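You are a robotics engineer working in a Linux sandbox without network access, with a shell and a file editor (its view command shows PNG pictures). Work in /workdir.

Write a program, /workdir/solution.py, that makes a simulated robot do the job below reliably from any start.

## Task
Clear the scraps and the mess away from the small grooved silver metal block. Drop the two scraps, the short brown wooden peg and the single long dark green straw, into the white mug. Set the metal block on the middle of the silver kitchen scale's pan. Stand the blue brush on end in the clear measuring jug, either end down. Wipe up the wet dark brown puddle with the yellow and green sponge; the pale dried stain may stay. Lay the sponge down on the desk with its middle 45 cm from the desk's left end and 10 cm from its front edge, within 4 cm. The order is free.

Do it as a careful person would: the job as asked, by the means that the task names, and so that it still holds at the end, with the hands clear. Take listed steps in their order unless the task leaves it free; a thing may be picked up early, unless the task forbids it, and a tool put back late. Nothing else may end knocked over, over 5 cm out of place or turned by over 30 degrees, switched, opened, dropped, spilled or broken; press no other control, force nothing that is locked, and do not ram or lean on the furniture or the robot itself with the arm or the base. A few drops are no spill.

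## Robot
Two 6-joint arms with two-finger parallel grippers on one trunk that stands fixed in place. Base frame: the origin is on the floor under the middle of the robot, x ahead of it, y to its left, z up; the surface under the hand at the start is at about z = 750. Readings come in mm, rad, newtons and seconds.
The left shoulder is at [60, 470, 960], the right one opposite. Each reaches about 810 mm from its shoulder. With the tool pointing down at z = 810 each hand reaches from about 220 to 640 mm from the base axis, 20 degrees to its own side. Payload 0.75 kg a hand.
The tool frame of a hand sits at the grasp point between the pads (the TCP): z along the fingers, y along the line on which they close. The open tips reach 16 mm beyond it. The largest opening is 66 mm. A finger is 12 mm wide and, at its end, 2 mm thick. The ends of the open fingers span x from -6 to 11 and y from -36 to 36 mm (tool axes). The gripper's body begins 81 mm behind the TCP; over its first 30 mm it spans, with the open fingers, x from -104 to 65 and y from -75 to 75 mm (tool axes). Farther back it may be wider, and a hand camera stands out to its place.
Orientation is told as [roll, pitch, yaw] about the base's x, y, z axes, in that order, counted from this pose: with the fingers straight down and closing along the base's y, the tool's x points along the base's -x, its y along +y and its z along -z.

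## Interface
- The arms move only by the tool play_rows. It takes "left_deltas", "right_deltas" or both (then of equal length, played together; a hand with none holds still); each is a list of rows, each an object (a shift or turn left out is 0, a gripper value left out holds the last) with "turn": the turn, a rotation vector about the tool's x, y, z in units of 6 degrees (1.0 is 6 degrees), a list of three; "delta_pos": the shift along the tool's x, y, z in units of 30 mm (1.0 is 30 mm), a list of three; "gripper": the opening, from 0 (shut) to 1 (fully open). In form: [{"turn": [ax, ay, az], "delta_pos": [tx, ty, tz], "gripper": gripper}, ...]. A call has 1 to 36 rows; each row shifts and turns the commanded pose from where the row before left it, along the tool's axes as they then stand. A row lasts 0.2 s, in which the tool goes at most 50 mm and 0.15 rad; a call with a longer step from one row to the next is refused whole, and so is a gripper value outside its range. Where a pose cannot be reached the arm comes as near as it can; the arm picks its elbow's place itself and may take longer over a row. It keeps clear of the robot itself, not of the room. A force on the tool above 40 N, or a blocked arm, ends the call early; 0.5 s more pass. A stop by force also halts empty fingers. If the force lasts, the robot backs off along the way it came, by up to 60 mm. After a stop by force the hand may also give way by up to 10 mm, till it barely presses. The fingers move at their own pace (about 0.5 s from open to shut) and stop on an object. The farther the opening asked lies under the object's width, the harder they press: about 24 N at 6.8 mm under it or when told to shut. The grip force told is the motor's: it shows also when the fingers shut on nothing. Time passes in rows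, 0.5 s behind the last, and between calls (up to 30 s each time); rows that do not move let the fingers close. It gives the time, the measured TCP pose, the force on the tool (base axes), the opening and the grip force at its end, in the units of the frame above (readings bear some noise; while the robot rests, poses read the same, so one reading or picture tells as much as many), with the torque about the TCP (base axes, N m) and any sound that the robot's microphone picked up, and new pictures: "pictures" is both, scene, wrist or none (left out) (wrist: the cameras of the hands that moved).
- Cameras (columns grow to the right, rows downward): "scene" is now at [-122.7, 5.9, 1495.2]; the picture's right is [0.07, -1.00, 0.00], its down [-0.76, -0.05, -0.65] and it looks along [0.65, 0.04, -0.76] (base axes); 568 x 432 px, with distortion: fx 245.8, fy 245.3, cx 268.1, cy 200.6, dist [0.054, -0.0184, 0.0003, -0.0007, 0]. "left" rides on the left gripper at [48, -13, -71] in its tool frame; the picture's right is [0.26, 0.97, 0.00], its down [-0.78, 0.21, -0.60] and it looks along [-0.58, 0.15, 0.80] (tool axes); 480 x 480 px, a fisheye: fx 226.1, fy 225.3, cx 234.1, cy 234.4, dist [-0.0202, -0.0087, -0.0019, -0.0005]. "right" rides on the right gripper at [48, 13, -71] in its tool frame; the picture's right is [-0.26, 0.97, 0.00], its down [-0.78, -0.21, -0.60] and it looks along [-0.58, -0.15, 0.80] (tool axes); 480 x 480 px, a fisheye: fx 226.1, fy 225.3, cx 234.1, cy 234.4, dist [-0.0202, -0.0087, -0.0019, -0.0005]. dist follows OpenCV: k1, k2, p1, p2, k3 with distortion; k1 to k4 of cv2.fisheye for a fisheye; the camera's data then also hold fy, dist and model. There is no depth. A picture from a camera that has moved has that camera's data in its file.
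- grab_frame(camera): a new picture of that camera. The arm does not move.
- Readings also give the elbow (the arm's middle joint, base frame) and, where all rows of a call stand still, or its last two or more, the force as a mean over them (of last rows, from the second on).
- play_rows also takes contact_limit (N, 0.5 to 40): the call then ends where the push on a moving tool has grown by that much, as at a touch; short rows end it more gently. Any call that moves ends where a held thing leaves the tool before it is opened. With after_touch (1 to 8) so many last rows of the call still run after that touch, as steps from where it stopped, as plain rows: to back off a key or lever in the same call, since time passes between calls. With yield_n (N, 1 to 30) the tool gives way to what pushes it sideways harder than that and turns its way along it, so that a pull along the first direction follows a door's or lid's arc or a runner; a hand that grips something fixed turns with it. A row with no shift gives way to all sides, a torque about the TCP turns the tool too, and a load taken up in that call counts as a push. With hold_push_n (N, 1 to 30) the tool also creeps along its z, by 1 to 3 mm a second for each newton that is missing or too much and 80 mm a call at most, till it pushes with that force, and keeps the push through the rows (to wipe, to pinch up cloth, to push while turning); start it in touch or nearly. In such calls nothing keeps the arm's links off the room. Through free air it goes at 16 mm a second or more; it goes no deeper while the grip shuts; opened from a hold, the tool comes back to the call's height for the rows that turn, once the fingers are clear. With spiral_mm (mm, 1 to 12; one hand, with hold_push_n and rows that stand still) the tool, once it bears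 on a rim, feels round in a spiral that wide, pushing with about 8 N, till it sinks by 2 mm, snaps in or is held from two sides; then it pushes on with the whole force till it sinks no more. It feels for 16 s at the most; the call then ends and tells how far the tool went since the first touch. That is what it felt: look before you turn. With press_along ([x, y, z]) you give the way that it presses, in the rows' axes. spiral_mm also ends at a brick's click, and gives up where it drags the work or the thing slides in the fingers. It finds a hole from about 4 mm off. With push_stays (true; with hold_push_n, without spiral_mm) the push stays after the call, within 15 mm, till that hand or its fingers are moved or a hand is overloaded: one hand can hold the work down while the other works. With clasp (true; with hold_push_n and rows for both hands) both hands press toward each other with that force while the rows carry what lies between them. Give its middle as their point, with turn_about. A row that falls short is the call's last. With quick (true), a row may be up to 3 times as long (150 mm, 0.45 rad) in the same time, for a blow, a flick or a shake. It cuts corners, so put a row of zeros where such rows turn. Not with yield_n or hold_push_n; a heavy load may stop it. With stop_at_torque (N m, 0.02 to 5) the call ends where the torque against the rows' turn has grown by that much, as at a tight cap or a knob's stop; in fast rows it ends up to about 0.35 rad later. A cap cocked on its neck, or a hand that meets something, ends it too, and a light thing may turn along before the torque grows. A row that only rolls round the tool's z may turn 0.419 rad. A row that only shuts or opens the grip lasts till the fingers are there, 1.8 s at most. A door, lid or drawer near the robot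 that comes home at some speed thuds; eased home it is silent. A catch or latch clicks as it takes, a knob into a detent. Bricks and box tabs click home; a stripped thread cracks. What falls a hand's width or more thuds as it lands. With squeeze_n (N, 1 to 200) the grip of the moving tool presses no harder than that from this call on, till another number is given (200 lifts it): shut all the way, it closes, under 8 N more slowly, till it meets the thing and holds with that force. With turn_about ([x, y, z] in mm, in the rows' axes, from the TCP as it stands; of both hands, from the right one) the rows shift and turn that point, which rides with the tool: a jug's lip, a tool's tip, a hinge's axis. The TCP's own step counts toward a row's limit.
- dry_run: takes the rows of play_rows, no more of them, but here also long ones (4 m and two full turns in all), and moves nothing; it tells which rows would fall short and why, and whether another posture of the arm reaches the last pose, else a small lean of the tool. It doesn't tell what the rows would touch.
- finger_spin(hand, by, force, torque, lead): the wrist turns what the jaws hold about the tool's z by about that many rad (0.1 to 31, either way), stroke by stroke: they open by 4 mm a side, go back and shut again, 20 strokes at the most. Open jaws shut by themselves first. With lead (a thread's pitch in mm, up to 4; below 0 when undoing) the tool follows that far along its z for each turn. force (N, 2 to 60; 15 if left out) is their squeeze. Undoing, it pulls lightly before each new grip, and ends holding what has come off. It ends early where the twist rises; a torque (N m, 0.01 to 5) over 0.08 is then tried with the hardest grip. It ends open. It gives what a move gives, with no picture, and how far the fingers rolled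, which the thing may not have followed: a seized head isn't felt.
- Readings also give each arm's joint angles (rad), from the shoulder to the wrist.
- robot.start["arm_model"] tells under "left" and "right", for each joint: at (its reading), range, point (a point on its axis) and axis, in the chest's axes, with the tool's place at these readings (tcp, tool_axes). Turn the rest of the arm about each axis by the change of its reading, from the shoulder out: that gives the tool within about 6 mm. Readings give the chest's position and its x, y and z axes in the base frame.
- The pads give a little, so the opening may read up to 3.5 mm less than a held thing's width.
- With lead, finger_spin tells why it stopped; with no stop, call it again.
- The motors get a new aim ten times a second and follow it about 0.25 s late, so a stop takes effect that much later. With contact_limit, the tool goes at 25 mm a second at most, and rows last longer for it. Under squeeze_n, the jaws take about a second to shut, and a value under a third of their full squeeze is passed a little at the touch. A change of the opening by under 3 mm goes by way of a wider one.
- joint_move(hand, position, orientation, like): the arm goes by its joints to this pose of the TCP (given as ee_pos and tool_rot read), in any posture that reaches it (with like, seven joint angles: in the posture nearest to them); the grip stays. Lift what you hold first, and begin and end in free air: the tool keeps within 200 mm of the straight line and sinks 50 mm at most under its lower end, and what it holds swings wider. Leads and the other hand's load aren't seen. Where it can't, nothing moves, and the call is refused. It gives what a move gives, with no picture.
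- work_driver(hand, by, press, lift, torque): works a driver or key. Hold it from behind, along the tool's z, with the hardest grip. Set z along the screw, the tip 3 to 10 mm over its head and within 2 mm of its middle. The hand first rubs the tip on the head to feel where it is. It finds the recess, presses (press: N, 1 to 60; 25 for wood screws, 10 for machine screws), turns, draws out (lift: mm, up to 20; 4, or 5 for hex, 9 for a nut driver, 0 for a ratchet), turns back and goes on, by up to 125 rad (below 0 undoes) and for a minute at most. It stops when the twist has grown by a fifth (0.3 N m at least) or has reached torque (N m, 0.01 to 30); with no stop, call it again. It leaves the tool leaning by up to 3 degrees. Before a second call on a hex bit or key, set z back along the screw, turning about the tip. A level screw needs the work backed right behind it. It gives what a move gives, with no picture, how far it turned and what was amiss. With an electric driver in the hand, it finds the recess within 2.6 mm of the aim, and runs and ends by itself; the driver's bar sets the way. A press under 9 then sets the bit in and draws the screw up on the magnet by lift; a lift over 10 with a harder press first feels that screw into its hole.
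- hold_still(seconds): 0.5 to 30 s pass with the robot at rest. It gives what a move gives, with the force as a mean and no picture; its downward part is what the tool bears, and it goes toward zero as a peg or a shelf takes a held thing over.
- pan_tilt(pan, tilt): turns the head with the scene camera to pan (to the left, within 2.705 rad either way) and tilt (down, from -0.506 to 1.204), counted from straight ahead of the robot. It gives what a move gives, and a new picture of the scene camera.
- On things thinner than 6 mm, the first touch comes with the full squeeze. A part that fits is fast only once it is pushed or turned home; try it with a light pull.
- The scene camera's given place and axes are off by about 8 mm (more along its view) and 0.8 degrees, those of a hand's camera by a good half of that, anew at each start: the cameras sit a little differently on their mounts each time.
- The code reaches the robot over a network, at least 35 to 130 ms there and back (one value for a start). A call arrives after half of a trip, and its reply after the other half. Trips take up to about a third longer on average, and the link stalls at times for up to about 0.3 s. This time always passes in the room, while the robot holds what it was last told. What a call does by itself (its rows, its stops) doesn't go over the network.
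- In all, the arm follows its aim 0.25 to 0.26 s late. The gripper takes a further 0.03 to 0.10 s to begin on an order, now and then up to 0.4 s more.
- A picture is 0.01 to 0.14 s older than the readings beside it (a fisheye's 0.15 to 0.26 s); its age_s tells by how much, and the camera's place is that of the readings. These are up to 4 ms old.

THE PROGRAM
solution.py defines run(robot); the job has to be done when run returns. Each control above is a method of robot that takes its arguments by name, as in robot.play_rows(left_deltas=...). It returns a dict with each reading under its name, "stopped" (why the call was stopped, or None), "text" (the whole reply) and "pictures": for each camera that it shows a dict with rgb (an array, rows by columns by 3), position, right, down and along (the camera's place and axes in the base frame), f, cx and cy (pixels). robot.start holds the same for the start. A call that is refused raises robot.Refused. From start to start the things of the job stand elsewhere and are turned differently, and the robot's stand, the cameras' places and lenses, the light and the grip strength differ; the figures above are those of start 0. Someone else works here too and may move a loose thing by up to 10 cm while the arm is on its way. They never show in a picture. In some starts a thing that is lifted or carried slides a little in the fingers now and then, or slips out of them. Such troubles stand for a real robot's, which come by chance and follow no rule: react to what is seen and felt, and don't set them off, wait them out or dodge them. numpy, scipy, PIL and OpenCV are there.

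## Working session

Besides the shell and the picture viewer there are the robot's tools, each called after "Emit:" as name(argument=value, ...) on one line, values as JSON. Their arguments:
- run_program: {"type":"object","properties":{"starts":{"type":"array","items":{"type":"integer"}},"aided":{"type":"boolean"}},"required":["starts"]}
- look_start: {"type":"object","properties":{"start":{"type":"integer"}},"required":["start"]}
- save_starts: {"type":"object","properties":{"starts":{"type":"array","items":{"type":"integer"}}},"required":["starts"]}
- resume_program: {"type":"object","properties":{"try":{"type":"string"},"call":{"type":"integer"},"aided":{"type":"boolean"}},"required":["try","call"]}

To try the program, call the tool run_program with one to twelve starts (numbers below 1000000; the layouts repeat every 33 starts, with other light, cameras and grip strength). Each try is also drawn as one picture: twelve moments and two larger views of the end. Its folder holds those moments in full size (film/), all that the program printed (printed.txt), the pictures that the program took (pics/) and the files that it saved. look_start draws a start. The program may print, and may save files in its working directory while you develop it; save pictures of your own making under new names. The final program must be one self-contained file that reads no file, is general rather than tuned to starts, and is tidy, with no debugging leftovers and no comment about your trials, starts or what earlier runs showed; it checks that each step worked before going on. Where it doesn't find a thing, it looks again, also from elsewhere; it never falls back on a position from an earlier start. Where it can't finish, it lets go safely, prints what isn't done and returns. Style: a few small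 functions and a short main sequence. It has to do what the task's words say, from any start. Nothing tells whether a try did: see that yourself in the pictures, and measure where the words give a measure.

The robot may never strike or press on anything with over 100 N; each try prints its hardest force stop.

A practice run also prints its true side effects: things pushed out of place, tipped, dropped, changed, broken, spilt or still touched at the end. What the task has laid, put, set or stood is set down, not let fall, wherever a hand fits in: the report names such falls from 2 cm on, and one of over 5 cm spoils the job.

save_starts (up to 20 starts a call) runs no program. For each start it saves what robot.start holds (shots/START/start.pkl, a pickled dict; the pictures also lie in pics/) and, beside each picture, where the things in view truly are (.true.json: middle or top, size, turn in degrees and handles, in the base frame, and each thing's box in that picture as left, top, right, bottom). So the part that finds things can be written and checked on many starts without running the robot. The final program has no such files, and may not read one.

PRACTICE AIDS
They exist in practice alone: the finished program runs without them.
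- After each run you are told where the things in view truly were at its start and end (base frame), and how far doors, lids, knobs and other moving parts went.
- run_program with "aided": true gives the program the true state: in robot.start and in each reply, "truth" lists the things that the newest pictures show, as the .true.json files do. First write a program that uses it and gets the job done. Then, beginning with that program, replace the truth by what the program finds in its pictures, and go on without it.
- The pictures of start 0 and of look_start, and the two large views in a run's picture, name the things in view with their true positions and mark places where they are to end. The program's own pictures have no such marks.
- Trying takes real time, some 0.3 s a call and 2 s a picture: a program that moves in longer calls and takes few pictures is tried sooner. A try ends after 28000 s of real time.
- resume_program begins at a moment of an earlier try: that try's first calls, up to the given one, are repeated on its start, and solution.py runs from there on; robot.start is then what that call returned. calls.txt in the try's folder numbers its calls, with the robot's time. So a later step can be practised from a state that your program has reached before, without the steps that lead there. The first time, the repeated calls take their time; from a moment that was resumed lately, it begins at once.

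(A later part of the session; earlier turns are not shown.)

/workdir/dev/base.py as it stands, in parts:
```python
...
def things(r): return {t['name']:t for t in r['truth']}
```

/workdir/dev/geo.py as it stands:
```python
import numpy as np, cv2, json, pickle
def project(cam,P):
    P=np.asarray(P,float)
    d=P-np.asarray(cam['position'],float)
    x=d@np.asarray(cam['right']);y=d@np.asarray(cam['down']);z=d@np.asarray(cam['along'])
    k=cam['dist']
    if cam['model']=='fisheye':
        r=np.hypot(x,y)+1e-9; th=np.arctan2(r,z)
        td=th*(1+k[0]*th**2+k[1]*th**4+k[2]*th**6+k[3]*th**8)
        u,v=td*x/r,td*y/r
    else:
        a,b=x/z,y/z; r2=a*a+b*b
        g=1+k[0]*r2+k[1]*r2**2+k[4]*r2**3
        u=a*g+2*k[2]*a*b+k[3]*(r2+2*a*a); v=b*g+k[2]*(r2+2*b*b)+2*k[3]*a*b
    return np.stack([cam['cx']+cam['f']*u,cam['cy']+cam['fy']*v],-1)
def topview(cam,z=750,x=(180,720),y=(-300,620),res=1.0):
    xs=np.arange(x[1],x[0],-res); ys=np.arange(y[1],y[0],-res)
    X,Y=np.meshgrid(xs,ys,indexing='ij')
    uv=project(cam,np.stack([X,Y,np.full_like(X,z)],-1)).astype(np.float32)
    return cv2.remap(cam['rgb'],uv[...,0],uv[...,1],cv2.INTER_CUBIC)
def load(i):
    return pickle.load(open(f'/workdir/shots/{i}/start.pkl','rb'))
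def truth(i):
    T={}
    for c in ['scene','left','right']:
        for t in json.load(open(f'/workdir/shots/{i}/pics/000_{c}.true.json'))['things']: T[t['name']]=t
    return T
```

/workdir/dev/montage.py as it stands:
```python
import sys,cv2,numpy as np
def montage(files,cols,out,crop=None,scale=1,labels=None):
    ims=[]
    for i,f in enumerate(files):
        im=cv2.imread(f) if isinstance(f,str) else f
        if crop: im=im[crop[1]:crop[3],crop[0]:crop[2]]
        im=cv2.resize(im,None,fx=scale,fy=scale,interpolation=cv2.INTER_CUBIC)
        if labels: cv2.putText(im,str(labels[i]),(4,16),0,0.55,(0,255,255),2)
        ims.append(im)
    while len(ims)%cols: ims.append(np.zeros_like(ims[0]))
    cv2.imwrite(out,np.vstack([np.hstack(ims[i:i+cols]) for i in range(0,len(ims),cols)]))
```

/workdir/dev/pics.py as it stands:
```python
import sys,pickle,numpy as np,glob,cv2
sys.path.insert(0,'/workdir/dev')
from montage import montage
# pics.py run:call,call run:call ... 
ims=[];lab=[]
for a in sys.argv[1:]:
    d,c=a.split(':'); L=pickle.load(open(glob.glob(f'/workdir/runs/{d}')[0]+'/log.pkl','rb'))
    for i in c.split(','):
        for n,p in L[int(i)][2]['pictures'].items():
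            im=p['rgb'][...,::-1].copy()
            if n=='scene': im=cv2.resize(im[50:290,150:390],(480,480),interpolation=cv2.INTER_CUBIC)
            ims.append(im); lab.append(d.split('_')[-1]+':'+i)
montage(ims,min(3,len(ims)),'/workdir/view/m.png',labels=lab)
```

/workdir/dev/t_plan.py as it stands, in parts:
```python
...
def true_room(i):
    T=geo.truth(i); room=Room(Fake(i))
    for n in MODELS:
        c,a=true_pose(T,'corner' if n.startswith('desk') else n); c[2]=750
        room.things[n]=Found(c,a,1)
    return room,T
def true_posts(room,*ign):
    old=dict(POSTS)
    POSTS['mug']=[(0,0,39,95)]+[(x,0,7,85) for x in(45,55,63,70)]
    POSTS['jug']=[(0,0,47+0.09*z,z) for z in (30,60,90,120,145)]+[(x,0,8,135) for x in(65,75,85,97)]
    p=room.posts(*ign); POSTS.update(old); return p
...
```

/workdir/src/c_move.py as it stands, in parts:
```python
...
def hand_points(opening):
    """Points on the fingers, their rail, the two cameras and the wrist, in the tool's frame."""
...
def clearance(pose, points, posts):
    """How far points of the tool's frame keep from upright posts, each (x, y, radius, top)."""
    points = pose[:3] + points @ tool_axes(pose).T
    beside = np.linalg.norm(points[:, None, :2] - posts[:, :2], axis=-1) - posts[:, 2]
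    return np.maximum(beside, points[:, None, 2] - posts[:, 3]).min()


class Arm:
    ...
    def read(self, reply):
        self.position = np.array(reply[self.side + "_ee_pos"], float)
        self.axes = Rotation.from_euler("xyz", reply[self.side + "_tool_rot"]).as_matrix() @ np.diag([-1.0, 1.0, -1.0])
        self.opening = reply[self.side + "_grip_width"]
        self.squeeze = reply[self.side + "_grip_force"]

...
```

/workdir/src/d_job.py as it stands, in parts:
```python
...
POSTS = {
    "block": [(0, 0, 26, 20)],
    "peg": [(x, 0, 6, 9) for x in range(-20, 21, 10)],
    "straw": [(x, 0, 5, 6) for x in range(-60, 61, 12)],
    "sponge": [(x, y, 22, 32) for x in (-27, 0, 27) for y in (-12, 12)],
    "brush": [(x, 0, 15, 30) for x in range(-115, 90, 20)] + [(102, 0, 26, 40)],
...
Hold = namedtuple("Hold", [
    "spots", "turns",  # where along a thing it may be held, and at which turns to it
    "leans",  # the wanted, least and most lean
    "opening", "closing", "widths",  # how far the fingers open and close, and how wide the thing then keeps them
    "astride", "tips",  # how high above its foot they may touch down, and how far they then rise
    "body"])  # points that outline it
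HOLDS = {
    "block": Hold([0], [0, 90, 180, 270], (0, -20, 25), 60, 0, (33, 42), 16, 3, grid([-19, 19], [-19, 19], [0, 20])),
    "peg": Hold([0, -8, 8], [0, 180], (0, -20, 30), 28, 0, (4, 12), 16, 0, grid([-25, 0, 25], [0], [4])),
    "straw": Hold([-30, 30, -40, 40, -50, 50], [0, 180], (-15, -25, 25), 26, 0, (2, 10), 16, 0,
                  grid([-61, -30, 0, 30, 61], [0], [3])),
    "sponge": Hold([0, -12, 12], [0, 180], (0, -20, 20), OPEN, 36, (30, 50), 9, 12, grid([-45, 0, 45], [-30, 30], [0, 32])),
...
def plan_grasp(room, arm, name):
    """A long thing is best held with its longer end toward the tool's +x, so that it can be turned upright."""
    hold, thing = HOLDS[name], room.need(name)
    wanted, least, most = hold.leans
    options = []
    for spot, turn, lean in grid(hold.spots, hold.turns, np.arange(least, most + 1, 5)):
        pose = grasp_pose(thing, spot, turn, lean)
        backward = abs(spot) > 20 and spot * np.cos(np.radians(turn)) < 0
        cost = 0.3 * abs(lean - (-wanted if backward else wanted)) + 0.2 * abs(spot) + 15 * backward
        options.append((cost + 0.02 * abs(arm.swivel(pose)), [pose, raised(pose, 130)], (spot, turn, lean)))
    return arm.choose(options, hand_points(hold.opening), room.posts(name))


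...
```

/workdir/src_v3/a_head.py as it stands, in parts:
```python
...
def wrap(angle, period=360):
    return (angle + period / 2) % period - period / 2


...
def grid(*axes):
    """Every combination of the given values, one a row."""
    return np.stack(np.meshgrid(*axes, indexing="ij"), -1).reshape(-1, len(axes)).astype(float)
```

View /workdir/view/m.png

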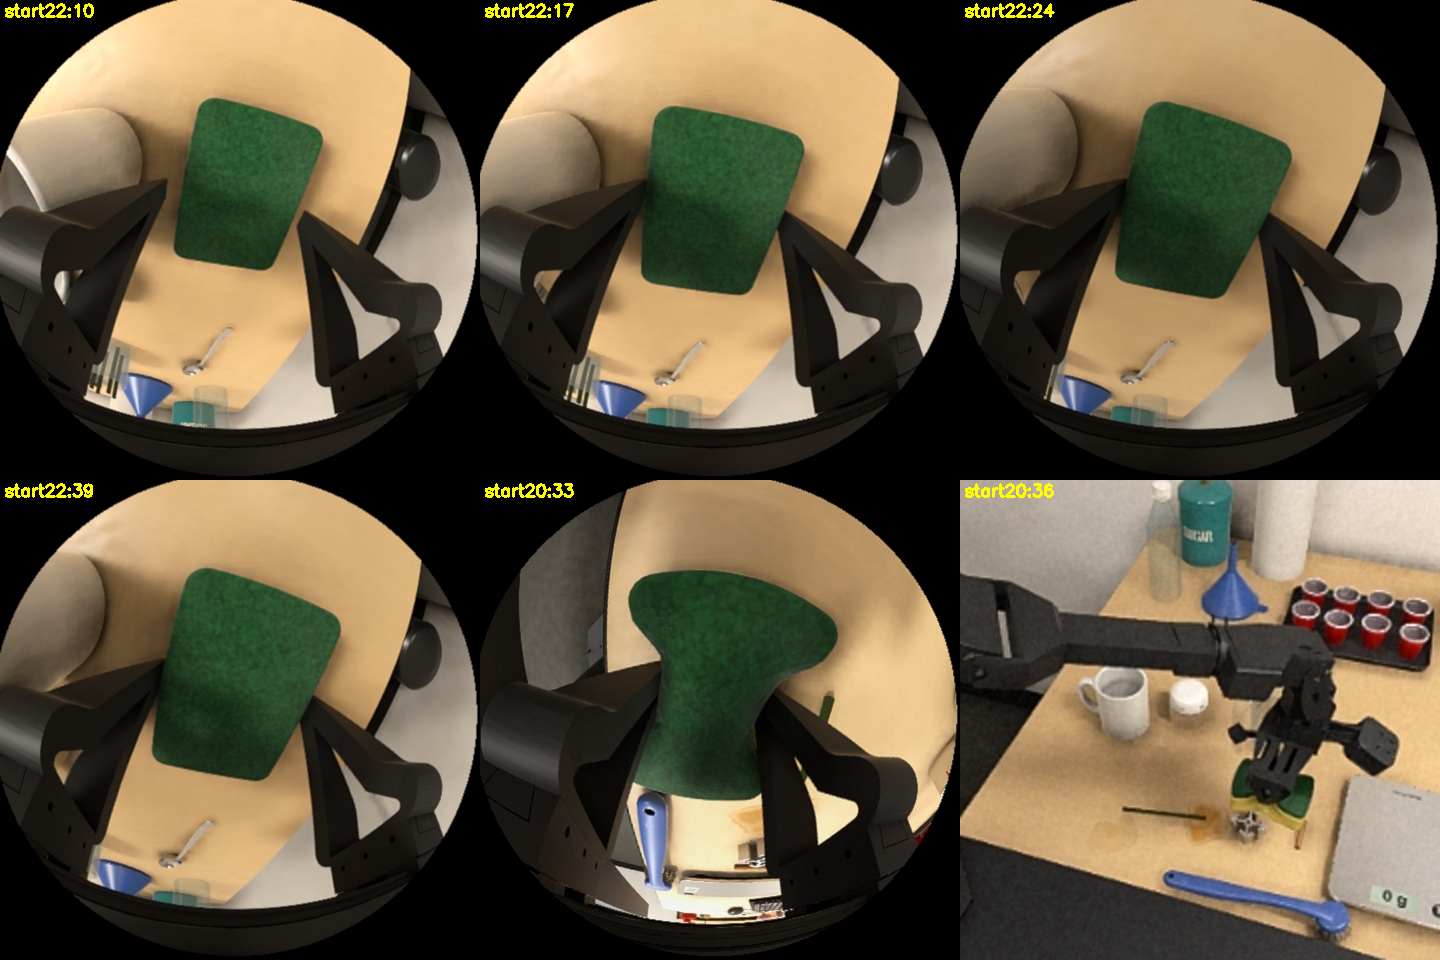

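```bash
cd /workdir; cat dev/t_plan.py; cat dev/fake.py; cat dev/lib.py
```

```text
from lib import *
class Fake:
    def __init__(s,i): s.start=geo.load(i)
def true_room(i):
    T=geo.truth(i); room=Room(Fake(i))
    for n in MODELS:
        c,a=true_pose(T,'corner' if n.startswith('desk') else n); c[2]=750
        room.things[n]=Found(c,a,1)
    return room,T
def true_posts(room,*ign):
    old=dict(POSTS)
    POSTS['mug']=[(0,0,39,95)]+[(x,0,7,85) for x in(45,55,63,70)]
    POSTS['jug']=[(0,0,47+0.09*z,z) for z in (30,60,90,120,145)]+[(x,0,8,135) for x in(65,75,85,97)]
    p=room.posts(*ign); POSTS.update(old); return p
if __name__=='__main__':
  for i in range(33):
    room,T=true_room(i); out=[]
    for n in('block','peg','straw','sponge','brush'):
        arm=room.right if n=='block' else room.left; other=room.left if n=='block' else room.right
        p=plan_grasp(room,arm,n); q=plan_grasp(room,other,n); tag=''
        if p.merit<min(q.merit,0): p,arm,tag=q,other,'*'
        out.append(f"{n[:2]}{tag:1} m{p.merit:3.0f} r{clearance(p.poses[0],hand_points(HOLDS[n].opening),true_posts(room,n)):3.0f} s{p.detail[0]:3.0f} l{p.detail[2]:3.0f}")
        del room.things[n]
    print(f'{i:2d}',' | '.join(out))
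"""kinematic dry test of the whole flow on true layouts"""
from lib import *
from kin import Kin
from t_plan import true_room,true_posts
import lib
G=lib.__dict__
class Fake:
    class Refused(Exception): pass
    def __init__(s,i):
        s.i=i; s.start=geo.load(i); s.K={h:Kin(s.start,h) for h in('left','right')}; s.q={h:s.K[h].at.copy() for h in s.K}
        s.P={h:(np.array(s.start[h+'_ee_pos']),Rotation.from_euler('xyz',s.start[h+'_tool_rot']).as_matrix()@np.diag([-1.,1,-1])) for h in s.K}
        s.w={h:66. for h in s.K}; s.held={h:None for h in s.K}; s.log=[]; s.n=0; s.t=0; s.room=None
        s.world={n:t for n,t in true_room(i)[0].things.items()}; s.wet=True; s.margin=(999,); s.rate=(0,); s.near=(999,)
    def reply(s,text=''):
        r={'text':text,'stopped':None,'pictures':{k:None for k in('scene','left','right')}}; s.n+=1
        for h in s.K:
            r[h+'_ee_pos']=s.P[h][0].copy(); r[h+'_tool_rot']=Rotation.from_matrix(s.P[h][1]@np.diag([-1.,1,-1])).as_euler('xyz'); r[h+'_grip_width']=s.w[h]; r[h+'_grip_force']=(8 if s.held[h]=='sponge' else 33) if s.held[h] else 0
        return r
    def pan_tilt(s,**k): return s.reply()
    grab_frame=hold_still=pan_tilt
    def play_rows(s,hold_push_n=None,squeeze_n=None,press_along=None,**k):
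        h=list(k)[0].split('_')[0]; rows=k[h+'_deltas']; assert 1<=len(rows)<=36; arm=getattr(s.room,h); s.t+=.5+.2*len(rows)
        for row in rows:
            p,R=s.P[h]; d=np.array(row.get('delta_pos',[0,0,0]))*30; w=np.radians(np.array(row.get('turn',[0,0,0]))*6)
            assert np.linalg.norm(d)<=50 and np.linalg.norm(w)<=.15
            p=p+R@d; R=R@Rotation.from_rotvec(w).as_matrix()
            if hold_push_n:
                low=(p+np.vstack([FINGER_TIPS,arm.load])@R.T)[:,2].min()-(768 if np.abs(p-s.world['scale'].at)[:2].max()<80 else 750)
                p=p-UP*np.clip(low,0,.4*hold_push_n)
                if s.held[h]=='sponge' and d.any(): s.wet=False
            q,e=s.K[h].ik(p,R,s.q[h]); m=np.degrees(np.minimum(q-s.K[h].rng[:,0],s.K[h].rng[:,1]-q))
            s.margin=min(s.margin,(round(m.min()),int(m.argmin())+1,s.n,s.held[h] or '-')); s.rate=max(s.rate,(round(np.degrees(abs(q-s.q[h]).max())),s.n,s.held[h] or '-'))
            if e>2: s.log.append(f'ik{s.n}:{e:.0f}')
            s.q[h]=q; s.P[h]=(p,R)
            if 'gripper' in row:
                if row['gripper']==0:
                    n=min((n for n in HOLDS if n in s.world),key=lambda n:gap(placed([-85*(n=='brush'),0,0],s.world[n]),p)); s.held[h]=n; s.w[h]=np.mean(HOLDS[n].widths); s.was=(s.world.pop(n),p,R)
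                else:
                    s.w[h]=row['gripper']*66; n=s.held[h]; s.held[h]=None
                    if n:
                        t,p0,R0=s.was; at=p+R@R0.T@(t.at-p0); a=bearing(R@R0.T@heading(t.angle))
                        if n=='brush' and p[2]>850: s.world['standing brush']=s.world['jug']
                        elif p[2]<825: s.world[n]=Found(np.array([*at[:2],768 if at[2]>760 else 750]),a,1)
        return s.reply()
def go(i):
    F=Fake(i); names={id(m):n for n,m in MODELS.items()}; names.update({id(BLOCK_ON_PAN):'block',id(BRUSH_HANDLE):'brush',id(BRUSH_IN_JUG):'standing brush',id(MUG_FROM_ABOVE):'mug',id(MUG_FROM_CLOSE):'mug'})
    def find(view,model,near=None,*a,**k):
        if id(model) not in names: return Found(np.array(near),0,1)
        return F.world.get(names[id(model)])
    G['find']=find; G['View']=lambda p:None; G['Arm'].look=lambda s:F.pan_tilt()
    c=true_pose(geo.truth(i),'puddle')[0]; W=grid(np.arange(-27,28,3),np.arange(-27,28,3),[0]); W=W[np.hypot(*W[:,:2].T)<27]+[c[0],c[1],750]
    G['wet_places']=lambda v:W if F.wet else NOTHING
    G['print']=lambda *a:F.log.append(f'#{F.n} '+' '.join(map(str,a)))
    R0=G.setdefault('Room0',G['Room'])
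    def mk(robot): F.room=R0(robot); return F.room
    G['Room']=mk; t=time.time(); G['run'](F); G['Room']=R0
    return f'{i:2d} calls {F.n} t {F.t:.0f} cpu {time.time()-t:.0f} margin {F.margin} rate {F.rate} {F.log[:5]}'
if __name__=='__main__':
    from multiprocessing import Pool
    with Pool(2) as p:
        for l in p.imap(go,[int(a) for a in sys.argv[1:]] or range(33)): print(l,flush=True)
import glob,sys,os,pickle,time
os.chdir('/workdir'); sys.path.insert(0,'/workdir/dev')
import geo
from montage import montage
for f in sorted(glob.glob('/workdir/src/*.py')): exec(compile(open(f).read(),f,'exec'))
np.set_printoptions(precision=1,suppress=True,linewidth=220)
NAMES={'straw':'long drinking straw','peg':'dowel','block':'aluminium offcut','sponge':'sponge','scale':'kitchen scale pan','brush':'dish brush','mug':'mug','jug':'measuring jug'}
def true_pose(T,name):
    if name=='puddle': return np.array(T['desk front strip']['top'])-[340,-450,0]+[280,280,0],0
    if name=='corner': return np.array(T['desk front strip']['top'])-[340,-450,0]+[210,500,0],0
    t=T[NAMES[name]]; c=np.array(t.get('centre',t.get('top')),float); a=t.get('yaw',0)
    if name in('straw','peg'): a+=90
    if name=='scale': c=c-[18,0,0]; a=0
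    if name=='mug': c=c-19*heading(a)
    if name=='jug': c=c-14.5*heading(a)
    if name=='sponge':
        k=np.array(t['corners']); d=k[1]-k[0]; a=bearing(d)+(0 if np.hypot(*d[:2])>75 else 90)
    return c,a
```

```bash
cd /workdir/dev; python t_plan.py
```

```text
 0 bl* m 23 r  9 s  0 l  0 | pe  m 37 r 21 s  0 l -5 | st  m 25 r 19 s-30 l-15 | sp  m 50 r 76 s  0 l  0 | br  m 29 r 71 s-85 l-10
 1 bl  m 21 r 17 s  0 l 15 | pe  m 28 r 16 s -8 l-15 | st  m 14 r 21 s 50 l-10 | sp  m 49 r 49 s  0 l  0 | br  m 30 r 76 s-85 l-15
 2 bl  m 32 r 33 s  0 l 25 | pe  m 39 r 21 s  0 l  5 | st  m 24 r 47 s 50 l-25 | sp  m 49 r 61 s  0 l  0 | br  m 29 r 85 s-85 l-10
 3 bl  m 21 r 14 s  0 l 25 | pe  m 19 r 16 s  0 l 20 | st  m 33 r 32 s-50 l-20 | sp  m -8 r 19 s  0 l  0 | br  m 30 r103 s-85 l-15
 4 bl  m 15 r 13 s  0 l 25 | pe  m 32 r  4 s  0 l 15 | st  m 40 r 38 s-30 l-25 | sp  m 47 r 67 s  0 l  0 | br  m 30 r 96 s-85 l-15
 5 bl  m 13 r 11 s  0 l 25 | pe  m 40 r 21 s  0 l  0 | st  m 14 r 47 s 50 l-25 | sp  m 50 r 67 s  0 l  0 | br  m 27 r 71 s-85 l -5
 6 bl* m 32 r 30 s  0 l-20 | pe  m 38 r 21 s  0 l  0 | st  m 44 r 42 s-30 l-15 | sp  m 47 r111 s  0 l  0 | br  m 29 r120 s-85 l-10
 7 bl* m 47 r 32 s  0 l  0 | pe  m 40 r 21 s  0 l  0 | st  m 28 r 38 s-50 l-25 | sp  m 44 r 41 s  0 l-20 | br  m 27 r109 s-85 l -5
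 8 bl* m -0 r  2 s  0 l-20 | pe  m 30 r 19 s -8 l-10 | st  m 23 r 33 s 50 l-25 | sp  m 42 r 33 s  0 l 20 | br  m 29 r 66 s-85 l-10
 9 bl* m 17 r  9 s  0 l-20 | pe  m 39 r 21 s  0 l  5 | st  m 21 r 28 s-40 l-20 | sp  m 48 r103 s  0 l  0 | br  m 29 r 77 s-85 l-10
10 bl* m -5 r 19 s  0 l-20 | pe  m 22 r 14 s -8 l-20 | st  m 11 r 32 s 50 l-25 | sp  m 49 r 82 s  0 l  0 | br  m 26 r 62 s-85 l  0
11 bl* m 30 r 13 s  0 l  5 | pe  m 38 r 21 s  0 l  0 | st  m 27 r 18 s-50 l-25 | sp  m 42 r 61 s  0 l-20 | br  m 29 r 78 s-85 l-10
12 bl  m 32 r  7 s  0 l 25 | pe  m 27 r 20 s  0 l 10 | st  m 44 r 37 s-30 l-15 | sp  m 49 r 85 s  0 l  0 | br  m 29 r121 s-85 l-15
13 bl  m 31 r 22 s  0 l 25 | pe  m 27 r 20 s  0 l 10 | st  m 39 r 30 s-40 l-25 | sp  m 41 r 60 s-12 l-15 | br  m 29 r104 s-85 l-15
14 bl* m 29 r 14 s  0 l 10 | pe  m 40 r 21 s  0 l  0 | st  m 11 r 11 s 30 l-25 | sp  m 48 r 61 s  0 l  0 | br  m 26 r 60 s-85 l -5
15 bl* m 23 r 12 s  0 l-20 | pe  m 31 r 21 s  0 l -5 | st  m 38 r 42 s-30 l-15 | sp  m 34 r 31 s 12 l -5 | br  m 30 r111 s-85 l-15
16 bl* m-15 r  4 s  0 l 25 | pe  m 37 r 21 s  0 l -5 | st  m 37 r 43 s-40 l-20 | sp  m 44 r 63 s 12 l -5 | br  m 27 r101 s-85 l -5
17 bl  m  9 r  8 s  0 l 25 | pe  m 38 r 21 s  0 l  0 | st  m 25 r 17 s-30 l-15 | sp  m 50 r 44 s  0 l  0 | br  m 29 r 94 s-85 l-10
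18 bl  m 29 r 26 s  0 l 25 | pe  m 39 r 21 s  0 l  5 | st  m 25 r 11 s-30 l-15 | sp  m 49 r 72 s  0 l  0 | br  m 29 r 73 s-85 l-10
19 bl* m 35 r  8 s  0 l-10 | pe  m 34 r 20 s -8 l -5 | st  m 21 r 23 s-40 l-20 | sp  m 29 r 36 s  0 l  5 | br  m 27 r 76 s-85 l -5
20 bl  m 28 r 24 s  0 l 20 | pe  m 38 r 21 s  0 l  0 | st  m 44 r 33 s-30 l-15 | sp  m 49 r 78 s  0 l  0 | br  m 29 r120 s-85 l-10
21 bl* m 43 r 25 s  0 l  0 | pe  m 39 r 21 s  0 l  0 | st  m 28 r 25 s-50 l-25 | sp  m 45 r 24 s  0 l-10 | br  m 27 r109 s-85 l -5
22 bl* m  2 r 23 s  0 l-20 | pe  m 34 r 20 s -8 l -5 | st  m 28 r 30 s-30 l-15 | sp  m-66 r -0 s  0 l  0 | br  m 27 r112 s-85 l -5
23 bl* m 46 r 28 s  0 l  0 | pe  m 39 r 21 s  0 l  5 | st  m 28 r 38 s-50 l-25 | sp  m 47 r 52 s 12 l  0 | br  m 29 r105 s-85 l-10
24 bl  m 26 r 16 s  0 l 25 | pe  m 38 r 21 s  0 l  0 | st  m 44 r 42 s-30 l-15 | sp  m 32 r 21 s  0 l  5 | br  m 29 r120 s-85 l-10
25 bl  m 16 r 16 s  0 l 25 | pe  m 35 r 20 s -8 l -5 | st  m 35 r 40 s-30 l -5 | sp  m 48 r 61 s  0 l  0 | br  m 29 r120 s-85 l-10
26 bl* m 41 r 22 s  0 l  0 | pe  m 39 r 21 s  0 l  0 | st  m 38 r 38 s 30 l -5 | sp  m 50 r129 s  0 l  0 | br  m 27 r 64 s-85 l -5
27 bl  m  3 r  1 s  0 l  0 | pe  m 27 r 21 s  0 l -5 | st  m 44 r 42 s-30 l-15 | sp  m 36 r 56 s-12 l-20 | br  m 29 r128 s-85 l-15
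28 bl  m  3 r  5 s  0 l 25 | pe  m 24 r 14 s -8 l-20 | st  m -9 r 25 s 50 l-25 | sp  m 50 r101 s  0 l  0 | br  m 29 r 65 s-85 l-10
29 bl  m 19 r 16 s  0 l 25 | pe  m 35 r 20 s -8 l -5 | st  m 44 r 30 s-30 l-15 | sp  m 47 r 65 s  0 l  0 | br  m 29 r106 s-85 l-10
30 bl* m 41 r 22 s  0 l  0 | pe  m 40 r 21 s  0 l  0 | st  m 17 r 30 s-50 l-25 | sp  m 45 r 89 s  0 l-10 | br  m 27 r 67 s-85 l -5
31 bl* m 45 r 28 s  0 l -5 | pe  m 40 r 21 s  0 l  0 | st  m 16 r 49 s 50 l-25 | sp  m 48 r 33 s  0 l  0 | br  m 27 r 75 s-85 l -5
32 bl* m 41 r 26 s  0 l 10 | pe  m 32 r 20 s -8 l -5 | st  m 25 r 11 s-30 l-15 | sp  m 47 r 65 s  0 l -5 | br  m 29 r 89 s-85 l-10
```

```bash
cd /workdir; python - <<'E'
p='src/d_job.py'; s=open(p).read()
s=s.replace('''"block": Hold([0], [0, 90, 180, 270], (0, -20, 25)''','''"block": Hold([0], grid(range(0, 360, 90), [-20, -10, 0, 10, 20]).sum(1), (0, -20, 25)''')
s=s.replace('''0.2 * abs(spot) + 15 * backward
''','''0.2 * abs(spot) + 0.4 * abs(wrap(turn, 90)) + 15 * backward
''')
open(p,'w').write(s)
E
cd dev; python t_plan.py | cut -c1-28 | paste - - -
```

```text
 0 bl  m 11 r 22 s  0 l 25 |	 1 bl  m 21 r 17 s  0 l 15 |	 2 bl  m 32 r 33 s  0 l 25 |
 3 bl  m 26 r 28 s  0 l 25 |	 4 bl  m 16 r 20 s  0 l 25 |	 5 bl  m 13 r 11 s  0 l 25 |
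 6 bl* m 32 r 30 s  0 l-20 |	 7 bl* m 47 r 32 s  0 l  0 |	 8 bl* m  3 r  5 s  0 l-20 |
 9 bl  m 12 r  9 s  0 l 25 |	10 bl* m 14 r 22 s  0 l-20 |	11 bl* m 30 r 13 s  0 l  5 |
12 bl  m 32 r  7 s  0 l 25 |	13 bl  m 32 r 28 s  0 l 25 |	14 bl* m 31 r 26 s  0 l 15 |
15 bl* m 23 r 12 s  0 l-20 |	16 bl* m-15 r  4 s  0 l 25 |	17 bl  m 13 r 12 s  0 l 25 |
18 bl  m 29 r 26 s  0 l 25 |	19 bl* m 35 r  8 s  0 l-10 |	20 bl  m 28 r 24 s  0 l 20 |
21 bl* m 43 r 25 s  0 l  0 |	22 bl* m 23 r 17 s  0 l-20 |	23 bl* m 46 r 28 s  0 l  0 |
24 bl  m 26 r 16 s  0 l 25 |	25 bl  m 16 r 16 s  0 l 25 |	26 bl  m  1 r  6 s  0 l 15 |
27 bl  m  6 r  5 s  0 l  0 |	28 bl  m 16 r 12 s  0 l 25 |	29 bl  m 19 r 16 s  0 l 25 |
30 bl* m 42 r 27 s  0 l  0 |	31 bl* m 45 r 28 s  0 l -5 |	32 bl  m  4 r 10 s  0 l 25 |
```

```bash
cd /workdir/dev; cat > t_plan2.py <<'E'
from t_plan import *
def lim(room,n,p):
    names=[k for k in room.things if k!=n and k in POSTS]
    r={k:clearance(p.poses[0],hand_points(HOLDS[n].opening),true_posts(room,*[j for j in room.things if j!=k])) for k in names}
    k=min(r,key=r.get); tall=min(r.get(j,99) for j in('jug','mug'))
    return f"{k[:3]}{r[k]:3.0f} tall{min(tall,99):3.0f}"
for i in range(33):
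    room,T=true_room(i); out=[]
    for arm in(room.right,room.left):
        p=plan_grasp(room,arm,'block'); out.append(f"{arm.side[0]} m{p.merit:4.0f} {lim(room,'block',p)}")
    for n in('peg','straw'):
        p=plan_grasp(room,room.left,n); out.append(f"{n} m{p.merit:3.0f} {lim(room,n,p)}"); del room.things[n]
    for arm in(room.right,room.left):
        p=plan_grasp(room,arm,'block'); out.append(f"{arm.side[0]} m{p.merit:4.0f} {lim(room,'block',p)}")
    print(f'{i:2d}',' | '.join(out))
E
python t_plan2.py
```

```text
 0 r m  11 peg 22 tall 40 | l m  23 peg 10 tall 40 | peg m 20 blo  8 tall 50 | straw m 25 mug 19 tall 19 | r m  15 bru 16 tall 46 | l m  43 bru 36 tall 65
 1 r m  21 bru 17 tall 58 | l m  39 bru 25 tall 69 | peg m 24 blo 14 tall 41 | straw m 14 mug 21 tall 21 | r m  21 bru 17 tall 58 | l m  41 sca 26 tall 56
 2 r m  32 bru 33 tall 61 | l m  46 bru 34 tall 60 | peg m 39 sca 21 tall 78 | straw m 24 spo 47 tall 61 | r m  32 bru 33 tall 61 | l m  46 bru 34 tall 60
 3 r m  26 sca 28 tall 32 | l m  45 jug 21 tall 21 | peg m 18 sca 13 tall 79 | straw m 33 mug 32 tall 32 | r m  34 jug 29 tall 29 | l m  45 jug 21 tall 21
 4 r m  16 peg 20 tall 27 | l m  41 peg 32 tall 37 | peg m 25 blo 12 tall 42 | straw m 40 blo 35 tall 41 | r m  24 jug 27 tall 27 | l m  48 jug 21 tall 21
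 5 r m  13 peg 11 tall 59 | l m  30 peg 13 tall 50 | peg m 40 sca 21 tall 73 | straw m 14 mug 47 tall 47 | r m  15 sca 13 tall 59 | l m  31 sca 14 tall 50
 6 r m-inf jug -8 tall -8 | l m  32 bru 30 tall 51 | peg m 38 sca 21 tall 78 | straw m 44 blo 41 tall 97 | r m-inf jug -8 tall -8 | l m  32 bru 30 tall 51
 7 r m-inf peg 23 tall 71 | l m  47 peg 32 tall 58 | peg m 40 sca 21 tall 68 | straw m 25 mug 28 tall 28 | r m-inf sca 37 tall 71 | l m  48 bru 55 tall 70
 8 r m  -8 peg  2 tall 38 | l m   3 peg  5 tall 36 | peg m  4 blo  3 tall 33 | straw m 23 mug 33 tall 33 | r m  11 bru 20 tall 42 | l m  21 bru 20 tall 42
 9 r m  12 peg  9 tall 34 | l m  21 sca 11 tall 15 | peg m 39 sca 21 tall 58 | straw m 21 mug 28 tall 28 | r m  25 sca 13 tall 32 | l m  21 sca 11 tall 15
10 r m -23 bru 17 tall 29 | l m  14 str 22 tall 30 | peg m 22 sca 14 tall 42 | straw m 11 mug 32 tall 32 | r m -23 bru 17 tall 29 | l m  14 bru 25 tall 30
11 r m  -4 bru  4 tall 57 | l m  30 bru 13 tall 40 | peg m 38 sca 21 tall 57 | straw m 23 mug 11 tall 11 | r m  -4 bru  4 tall 57 | l m  45 jug 30 tall 30
12 r m  32 jug  7 tall  7 | l m  37 jug 22 tall 22 | peg m 27 sca 20 tall 49 | straw m 44 jug 37 tall 37 | r m  35 jug 14 tall 14 | l m  44 jug 19 tall 19
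13 r m  32 peg 28 tall 56 | l m  46 peg 30 tall 60 | peg m 27 sca 20 tall 83 | straw m 35 blo 26 tall 31 | r m  39 bru 40 tall 67 | l m  46 sca 55 tall 60
14 r m-inf mug-16 tall-16 | l m  31 mug 26 tall 26 | peg m 40 sca 21 tall 77 | straw m 11 spo 11 tall 31 | r m-inf mug-16 tall-16 | l m  40 mug 26 tall 26
15 r m-inf peg 13 tall 41 | l m  23 peg 12 tall 49 | peg m 26 blo 14 tall 75 | straw m 38 bru 42 tall 55 | r m-inf bru 25 tall 41 | l m  30 bru 25 tall 49
16 r m-inf peg 13 tall 29 | l m -15 jug  4 tall  4 | peg m 37 blo 21 tall 55 | straw m 37 blo 35 tall 58 | r m-inf bru 25 tall 29 | l m -15 jug  4 tall  4
17 r m  13 bru 12 tall 76 | l m  32 str 23 tall 82 | peg m 38 sca 21 tall 44 | straw m 25 blo 14 tall 17 | r m  13 bru 12 tall 76 | l m  49 bru 41 tall 65
18 r m  29 str 26 tall 48 | l m  42 str 30 tall 37 | peg m 39 sca 21 tall 42 | straw m 25 mug 11 tall 11 | r m  33 sca 36 tall 48 | l m  47 mug 31 tall 31
19 r m-inf jug -4 tall -4 | l m  35 jug  8 tall  8 | peg m 34 sca 20 tall 26 | straw m 21 blo 15 tall 23 | r m-inf jug -4 tall -4 | l m  40 jug 30 tall 30
20 r m  28 bru 24 tall 44 | l m  44 str 30 tall 43 | peg m 37 blo 21 tall 59 | straw m 44 jug 33 tall 33 | r m  29 bru 24 tall 56 | l m  47 bru 38 tall 52
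21 r m -10 bru  4 tall 71 | l m  43 peg 25 tall 35 | peg m 38 blo 21 tall 42 | straw m 28 jug 25 tall 25 | r m -10 bru  4 tall 71 | l m  47 jug 23 tall 23
22 r m-inf jug-15 tall-15 | l m  23 str 17 tall 45 | peg m 34 sca 20 tall 53 | straw m 28 mug 30 tall 30 | r m-inf jug-15 tall-15 | l m  26 bru 25 tall 53
23 r m-inf bru 12 tall 65 | l m  46 bru 28 tall 59 | peg m 38 blo 21 tall 85 | straw m 25 blo 27 tall 28 | r m-inf bru 12 tall 65 | l m  46 bru 28 tall 59
24 r m  26 jug 16 tall 16 | l m  43 str 26 tall 27 | peg m 38 sca 21 tall 34 | straw m 44 blo 33 tall 54 | r m  33 jug 16 tall 16 | l m  46 jug 27 tall 27
25 r m  16 bru 16 tall 50 | l m  31 bru 11 tall 62 | peg m 31 blo 17 tall 50 | straw m 35 bru 40 tall 55 | r m  16 bru 16 tall 50 | l m  31 bru 11 tall 62
26 r m   1 bru  6 tall 57 | l m  41 bru 22 tall 55 | peg m 38 blo 21 tall 53 | straw m 38 mug 38 tall 38 | r m   4 bru  6 tall 55 | l m  41 bru 22 tall 55
27 r m   6 peg  5 tall 95 | l m   2 peg  5 tall 93 | peg m 25 blo 15 tall 49 | straw m 44 bru 42 tall 73 | r m  27 bru  9 tall 99 | l m  24 bru 10 tall 99
28 r m  16 peg 12 tall 41 | l m  16 peg 11 tall 47 | peg m  5 blo  5 tall 36 | straw m -9 mug 25 tall 25 | r m  31 bru 26 tall 62 | l m  38 bru 26 tall 62
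29 r m  19 bru 16 tall 26 | l m  33 jug 12 tall 12 | peg m 34 blo 19 tall 43 | straw m 44 jug 30 tall 30 | r m  19 bru 16 tall 26 | l m  35 bru 28 tall 30
30 r m-inf bru  3 tall 99 | l m  42 str 27 tall 61 | peg m 40 sca 21 tall 99 | straw m 14 blo 12 tall 26 | r m-inf bru  3 tall 99 | l m  44 bru 29 tall 61
31 r m  -3 bru  4 tall 99 | l m  45 peg 28 tall 82 | peg m 40 sca 21 tall 63 | straw m 16 mug 49 tall 49 | r m  -3 bru  4 tall 99 | l m  47 bru 29 tall 82
32 r m   4 bru 10 tall 53 | l m  41 bru 26 tall 65 | peg m 32 sca 20 tall 48 | straw m 25 mug 11 tall 11 | r m   4 bru 10 tall 53 | l m  41 bru 29 tall 77
```

```bash
cd /workdir; grep -n "peg\|PRINT\|SHORT" runs/017_start16/notes.txt | sed -n '8,60p' | cut -c1-170; python dev/pics.py 017_start16:151,152,153,154,155,156,157,158,159,160,161,162,224,227 2>&1 | tail -1
```

```text
68:   #66 sfind peg  [360.8  86.  750. ] -4.5 0.52
79:#66 SURVEY t 132.7 ['block', 'brush', 'peg', 'sponge', 'straw'] wet 192 block off [-2.8  6.4  0. ]
84:   #70 wfind peg  [370.   89.3 750. ] 1.33 0.54 d [-1.6  6.8]
86:   #73 wfind peg  [370.4  87.  750. ] 7.5 0.6 d [ 0.4 -2.4]
88:#79 PICKED peg left w 8.0 19.9 offset [ 9.9 -0.8]
92:   #94 sfind peg NONE [376.7 399.8 750. ] 47.0 0.22
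117:   #123 sfind peg NONE [377.3 400.6 750. ] 48.0 0.17
143:   #155 sfind peg  [284.9 304.9 750. ] 16.67 0.27
154:#155 SURVEY t 323.0 ['block', 'brush', 'peg'] wet 0 block off [-2.7  6.6  0. ]
161:PRINT #160 the left hand's camera does not show the thing where it was
163:   #162 sfind peg  [287.2 305.6 750. ] 6.33 0.3
174:#162 SURVEY t 346.7 ['block', 'brush', 'peg', 'sponge'] wet 0 block off [-3.6  5.9  0. ] sponge off [-32.8 -22.3]
182:PRINT #169 the left hand's camera does not show the thing where it was
184:   #171 sfind peg  [289.1 305.6 750. ] -0.83 0.28
195:#171 SURVEY t 375.1 ['block', 'brush', 'peg'] wet 0 block off [-4.   5.9  0. ]
204:PRINT #182 the sponge is nowhere to be seen
206:   #183 sfind peg  [276.2 303.5 750. ] 12.0 0.29
217:#183 SURVEY t 427.9 ['block', 'brush', 'peg'] wet 0 block off [-3.9  5.5  0. ]
225:#195 SHORT left  row 8 (row 8: the arm would meet the robot's body; short by 0.0 mm and 0.0 rad)
226:#196 SHORT left  row 1 (row 1: the arm would meet the robot's body; short by 0.0 mm and 0.0 rad)
239:   #217 sfind peg  [287.6 306.  750. ] 0.83 0.28
250:#217 SURVEY t 492.8 ['block', 'peg', 'standing brush'] wet 0 block off [-4.5  6.   0. ]
255:   #221 wfind peg  [303.1 308.2 750. ] 4.33 0.28 d [7.5 5.7]
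257:   #224 wfind peg  [306.5 317.3 750. ] 65.83 0.32 d [3.4 9.1]
259:   #227 wfind peg  [303.4 313.6 750. ] 78.67 0.32 d [-3.1 -3.7]
261:PRINT #234 the fingers missed the peg
263:   #237 sfind peg  [282.  305.5 750. ] 1.0 0.3
274:#237 SURVEY t 535.1 ['block', 'peg', 'standing brush'] wet 0 block off [-4.4  6.3  0. ]
279:   #241 wfind peg  [293.7 309.  750. ] 7.0 0.28 d [3.7 7. ]
281:   #244 wfind peg  [300.5 319.7 750. ] 85.17 0.3 d [ 6.8 10.7]
283:   #247 wfind peg  [293.4 305.  750. ] -2.33 0.29 d [ -7.1 -14.7]
285:   #250 wfind peg  [300.  324.4 750. ] -91.67 0.29 d [ 6.7 19.4]
286:#252 SHORT left  row 6 (row 6: joint 4, 6 at its end (1 is at the shoulder); short by 2.0 mm and 0.105 rad)
287:#253 SHORT left  row 1 (row 1: joint 4, 6 at its end (1 is at the shoulder); short by 5.0 mm and 0.105 rad)
288:#254 SHORT left  row 1 (row 1: joint 4, 6 at its end (1 is at the shoulder); short by 3.0 mm and 0.105 rad)
289:PRINT #254 the left arm does not get to its aim
290:#256 SHORT left  row 1 (row 1: joint 4, 6 at its end (1 is at the shoulder); short by 12.0 mm and 0.035 rad)
291:#257 SHORT left  row 1 (row 1: joint 4, 6 at its end (1 is at the shoulder); short by 20.0 mm and 0.052 rad)
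292:#258 SHORT left  row 1 (row 1: joint 4, 6 at its end (1 is at the shoulder); short by 20.0 mm and 0.052 rad)
293:PRINT #258 the left arm does not get to its aim
294:#259 SHORT left  row 1 (row 1: joint 4, 6 at its end (1 is at the shoulder); short by 21.0 mm and 0.052 rad)
295:#260 SHORT left  row 1 (row 1: joint 4, 6 at its end (1 is at the shoulder); short by 20.0 mm and 0.052 rad)
296:#261 SHORT left  row 1 (row 1: joint 4, 6 at its end (1 is at the shoulder); short by 19.0 mm and 0.052 rad)
297:PRINT #261 the left arm does not get to its aim
298:#262 SHORT left  row 1 (row 1: joint 4, 6 at its end (1 is at the shoulder); short by 21.0 mm and 0.07 rad)
299:#263 SHORT left  row 1 (row 1: joint 4, 6 at its end (1 is at the shoulder); short by 19.0 mm and 0.07 rad)
300:#264 SHORT left  row 1 (row 1: joint 4, 6 at its end (1 is at the shoulder); short by 20.0 mm and 0.052 rad)
301:PRINT #264 the left arm does not get to its aim
303:   #265 sfind peg  [283.5 305.5 750. ] 3.5 0.29
314:#265 SURVEY t 578.3 ['block', 'peg', 'standing brush'] wet 0 block off [-4.4  6.   0. ]
319:#268 SHORT left  row 1 (row 1: joint 4, 6 at its end (1 is at the shoulder); short by 21.0 mm and 0.07 rad)
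320:#269 SHORT left  row 1 (row 1: joint 4, 6 at its end (1 is at the shoulder); short by 20.0 mm and 0.07 rad)
321:#270 SHORT left  row 1 (row 1: joint 4, 6 at its end (1 is at the shoulder); short by 20.0 mm and 0.07 rad)
```

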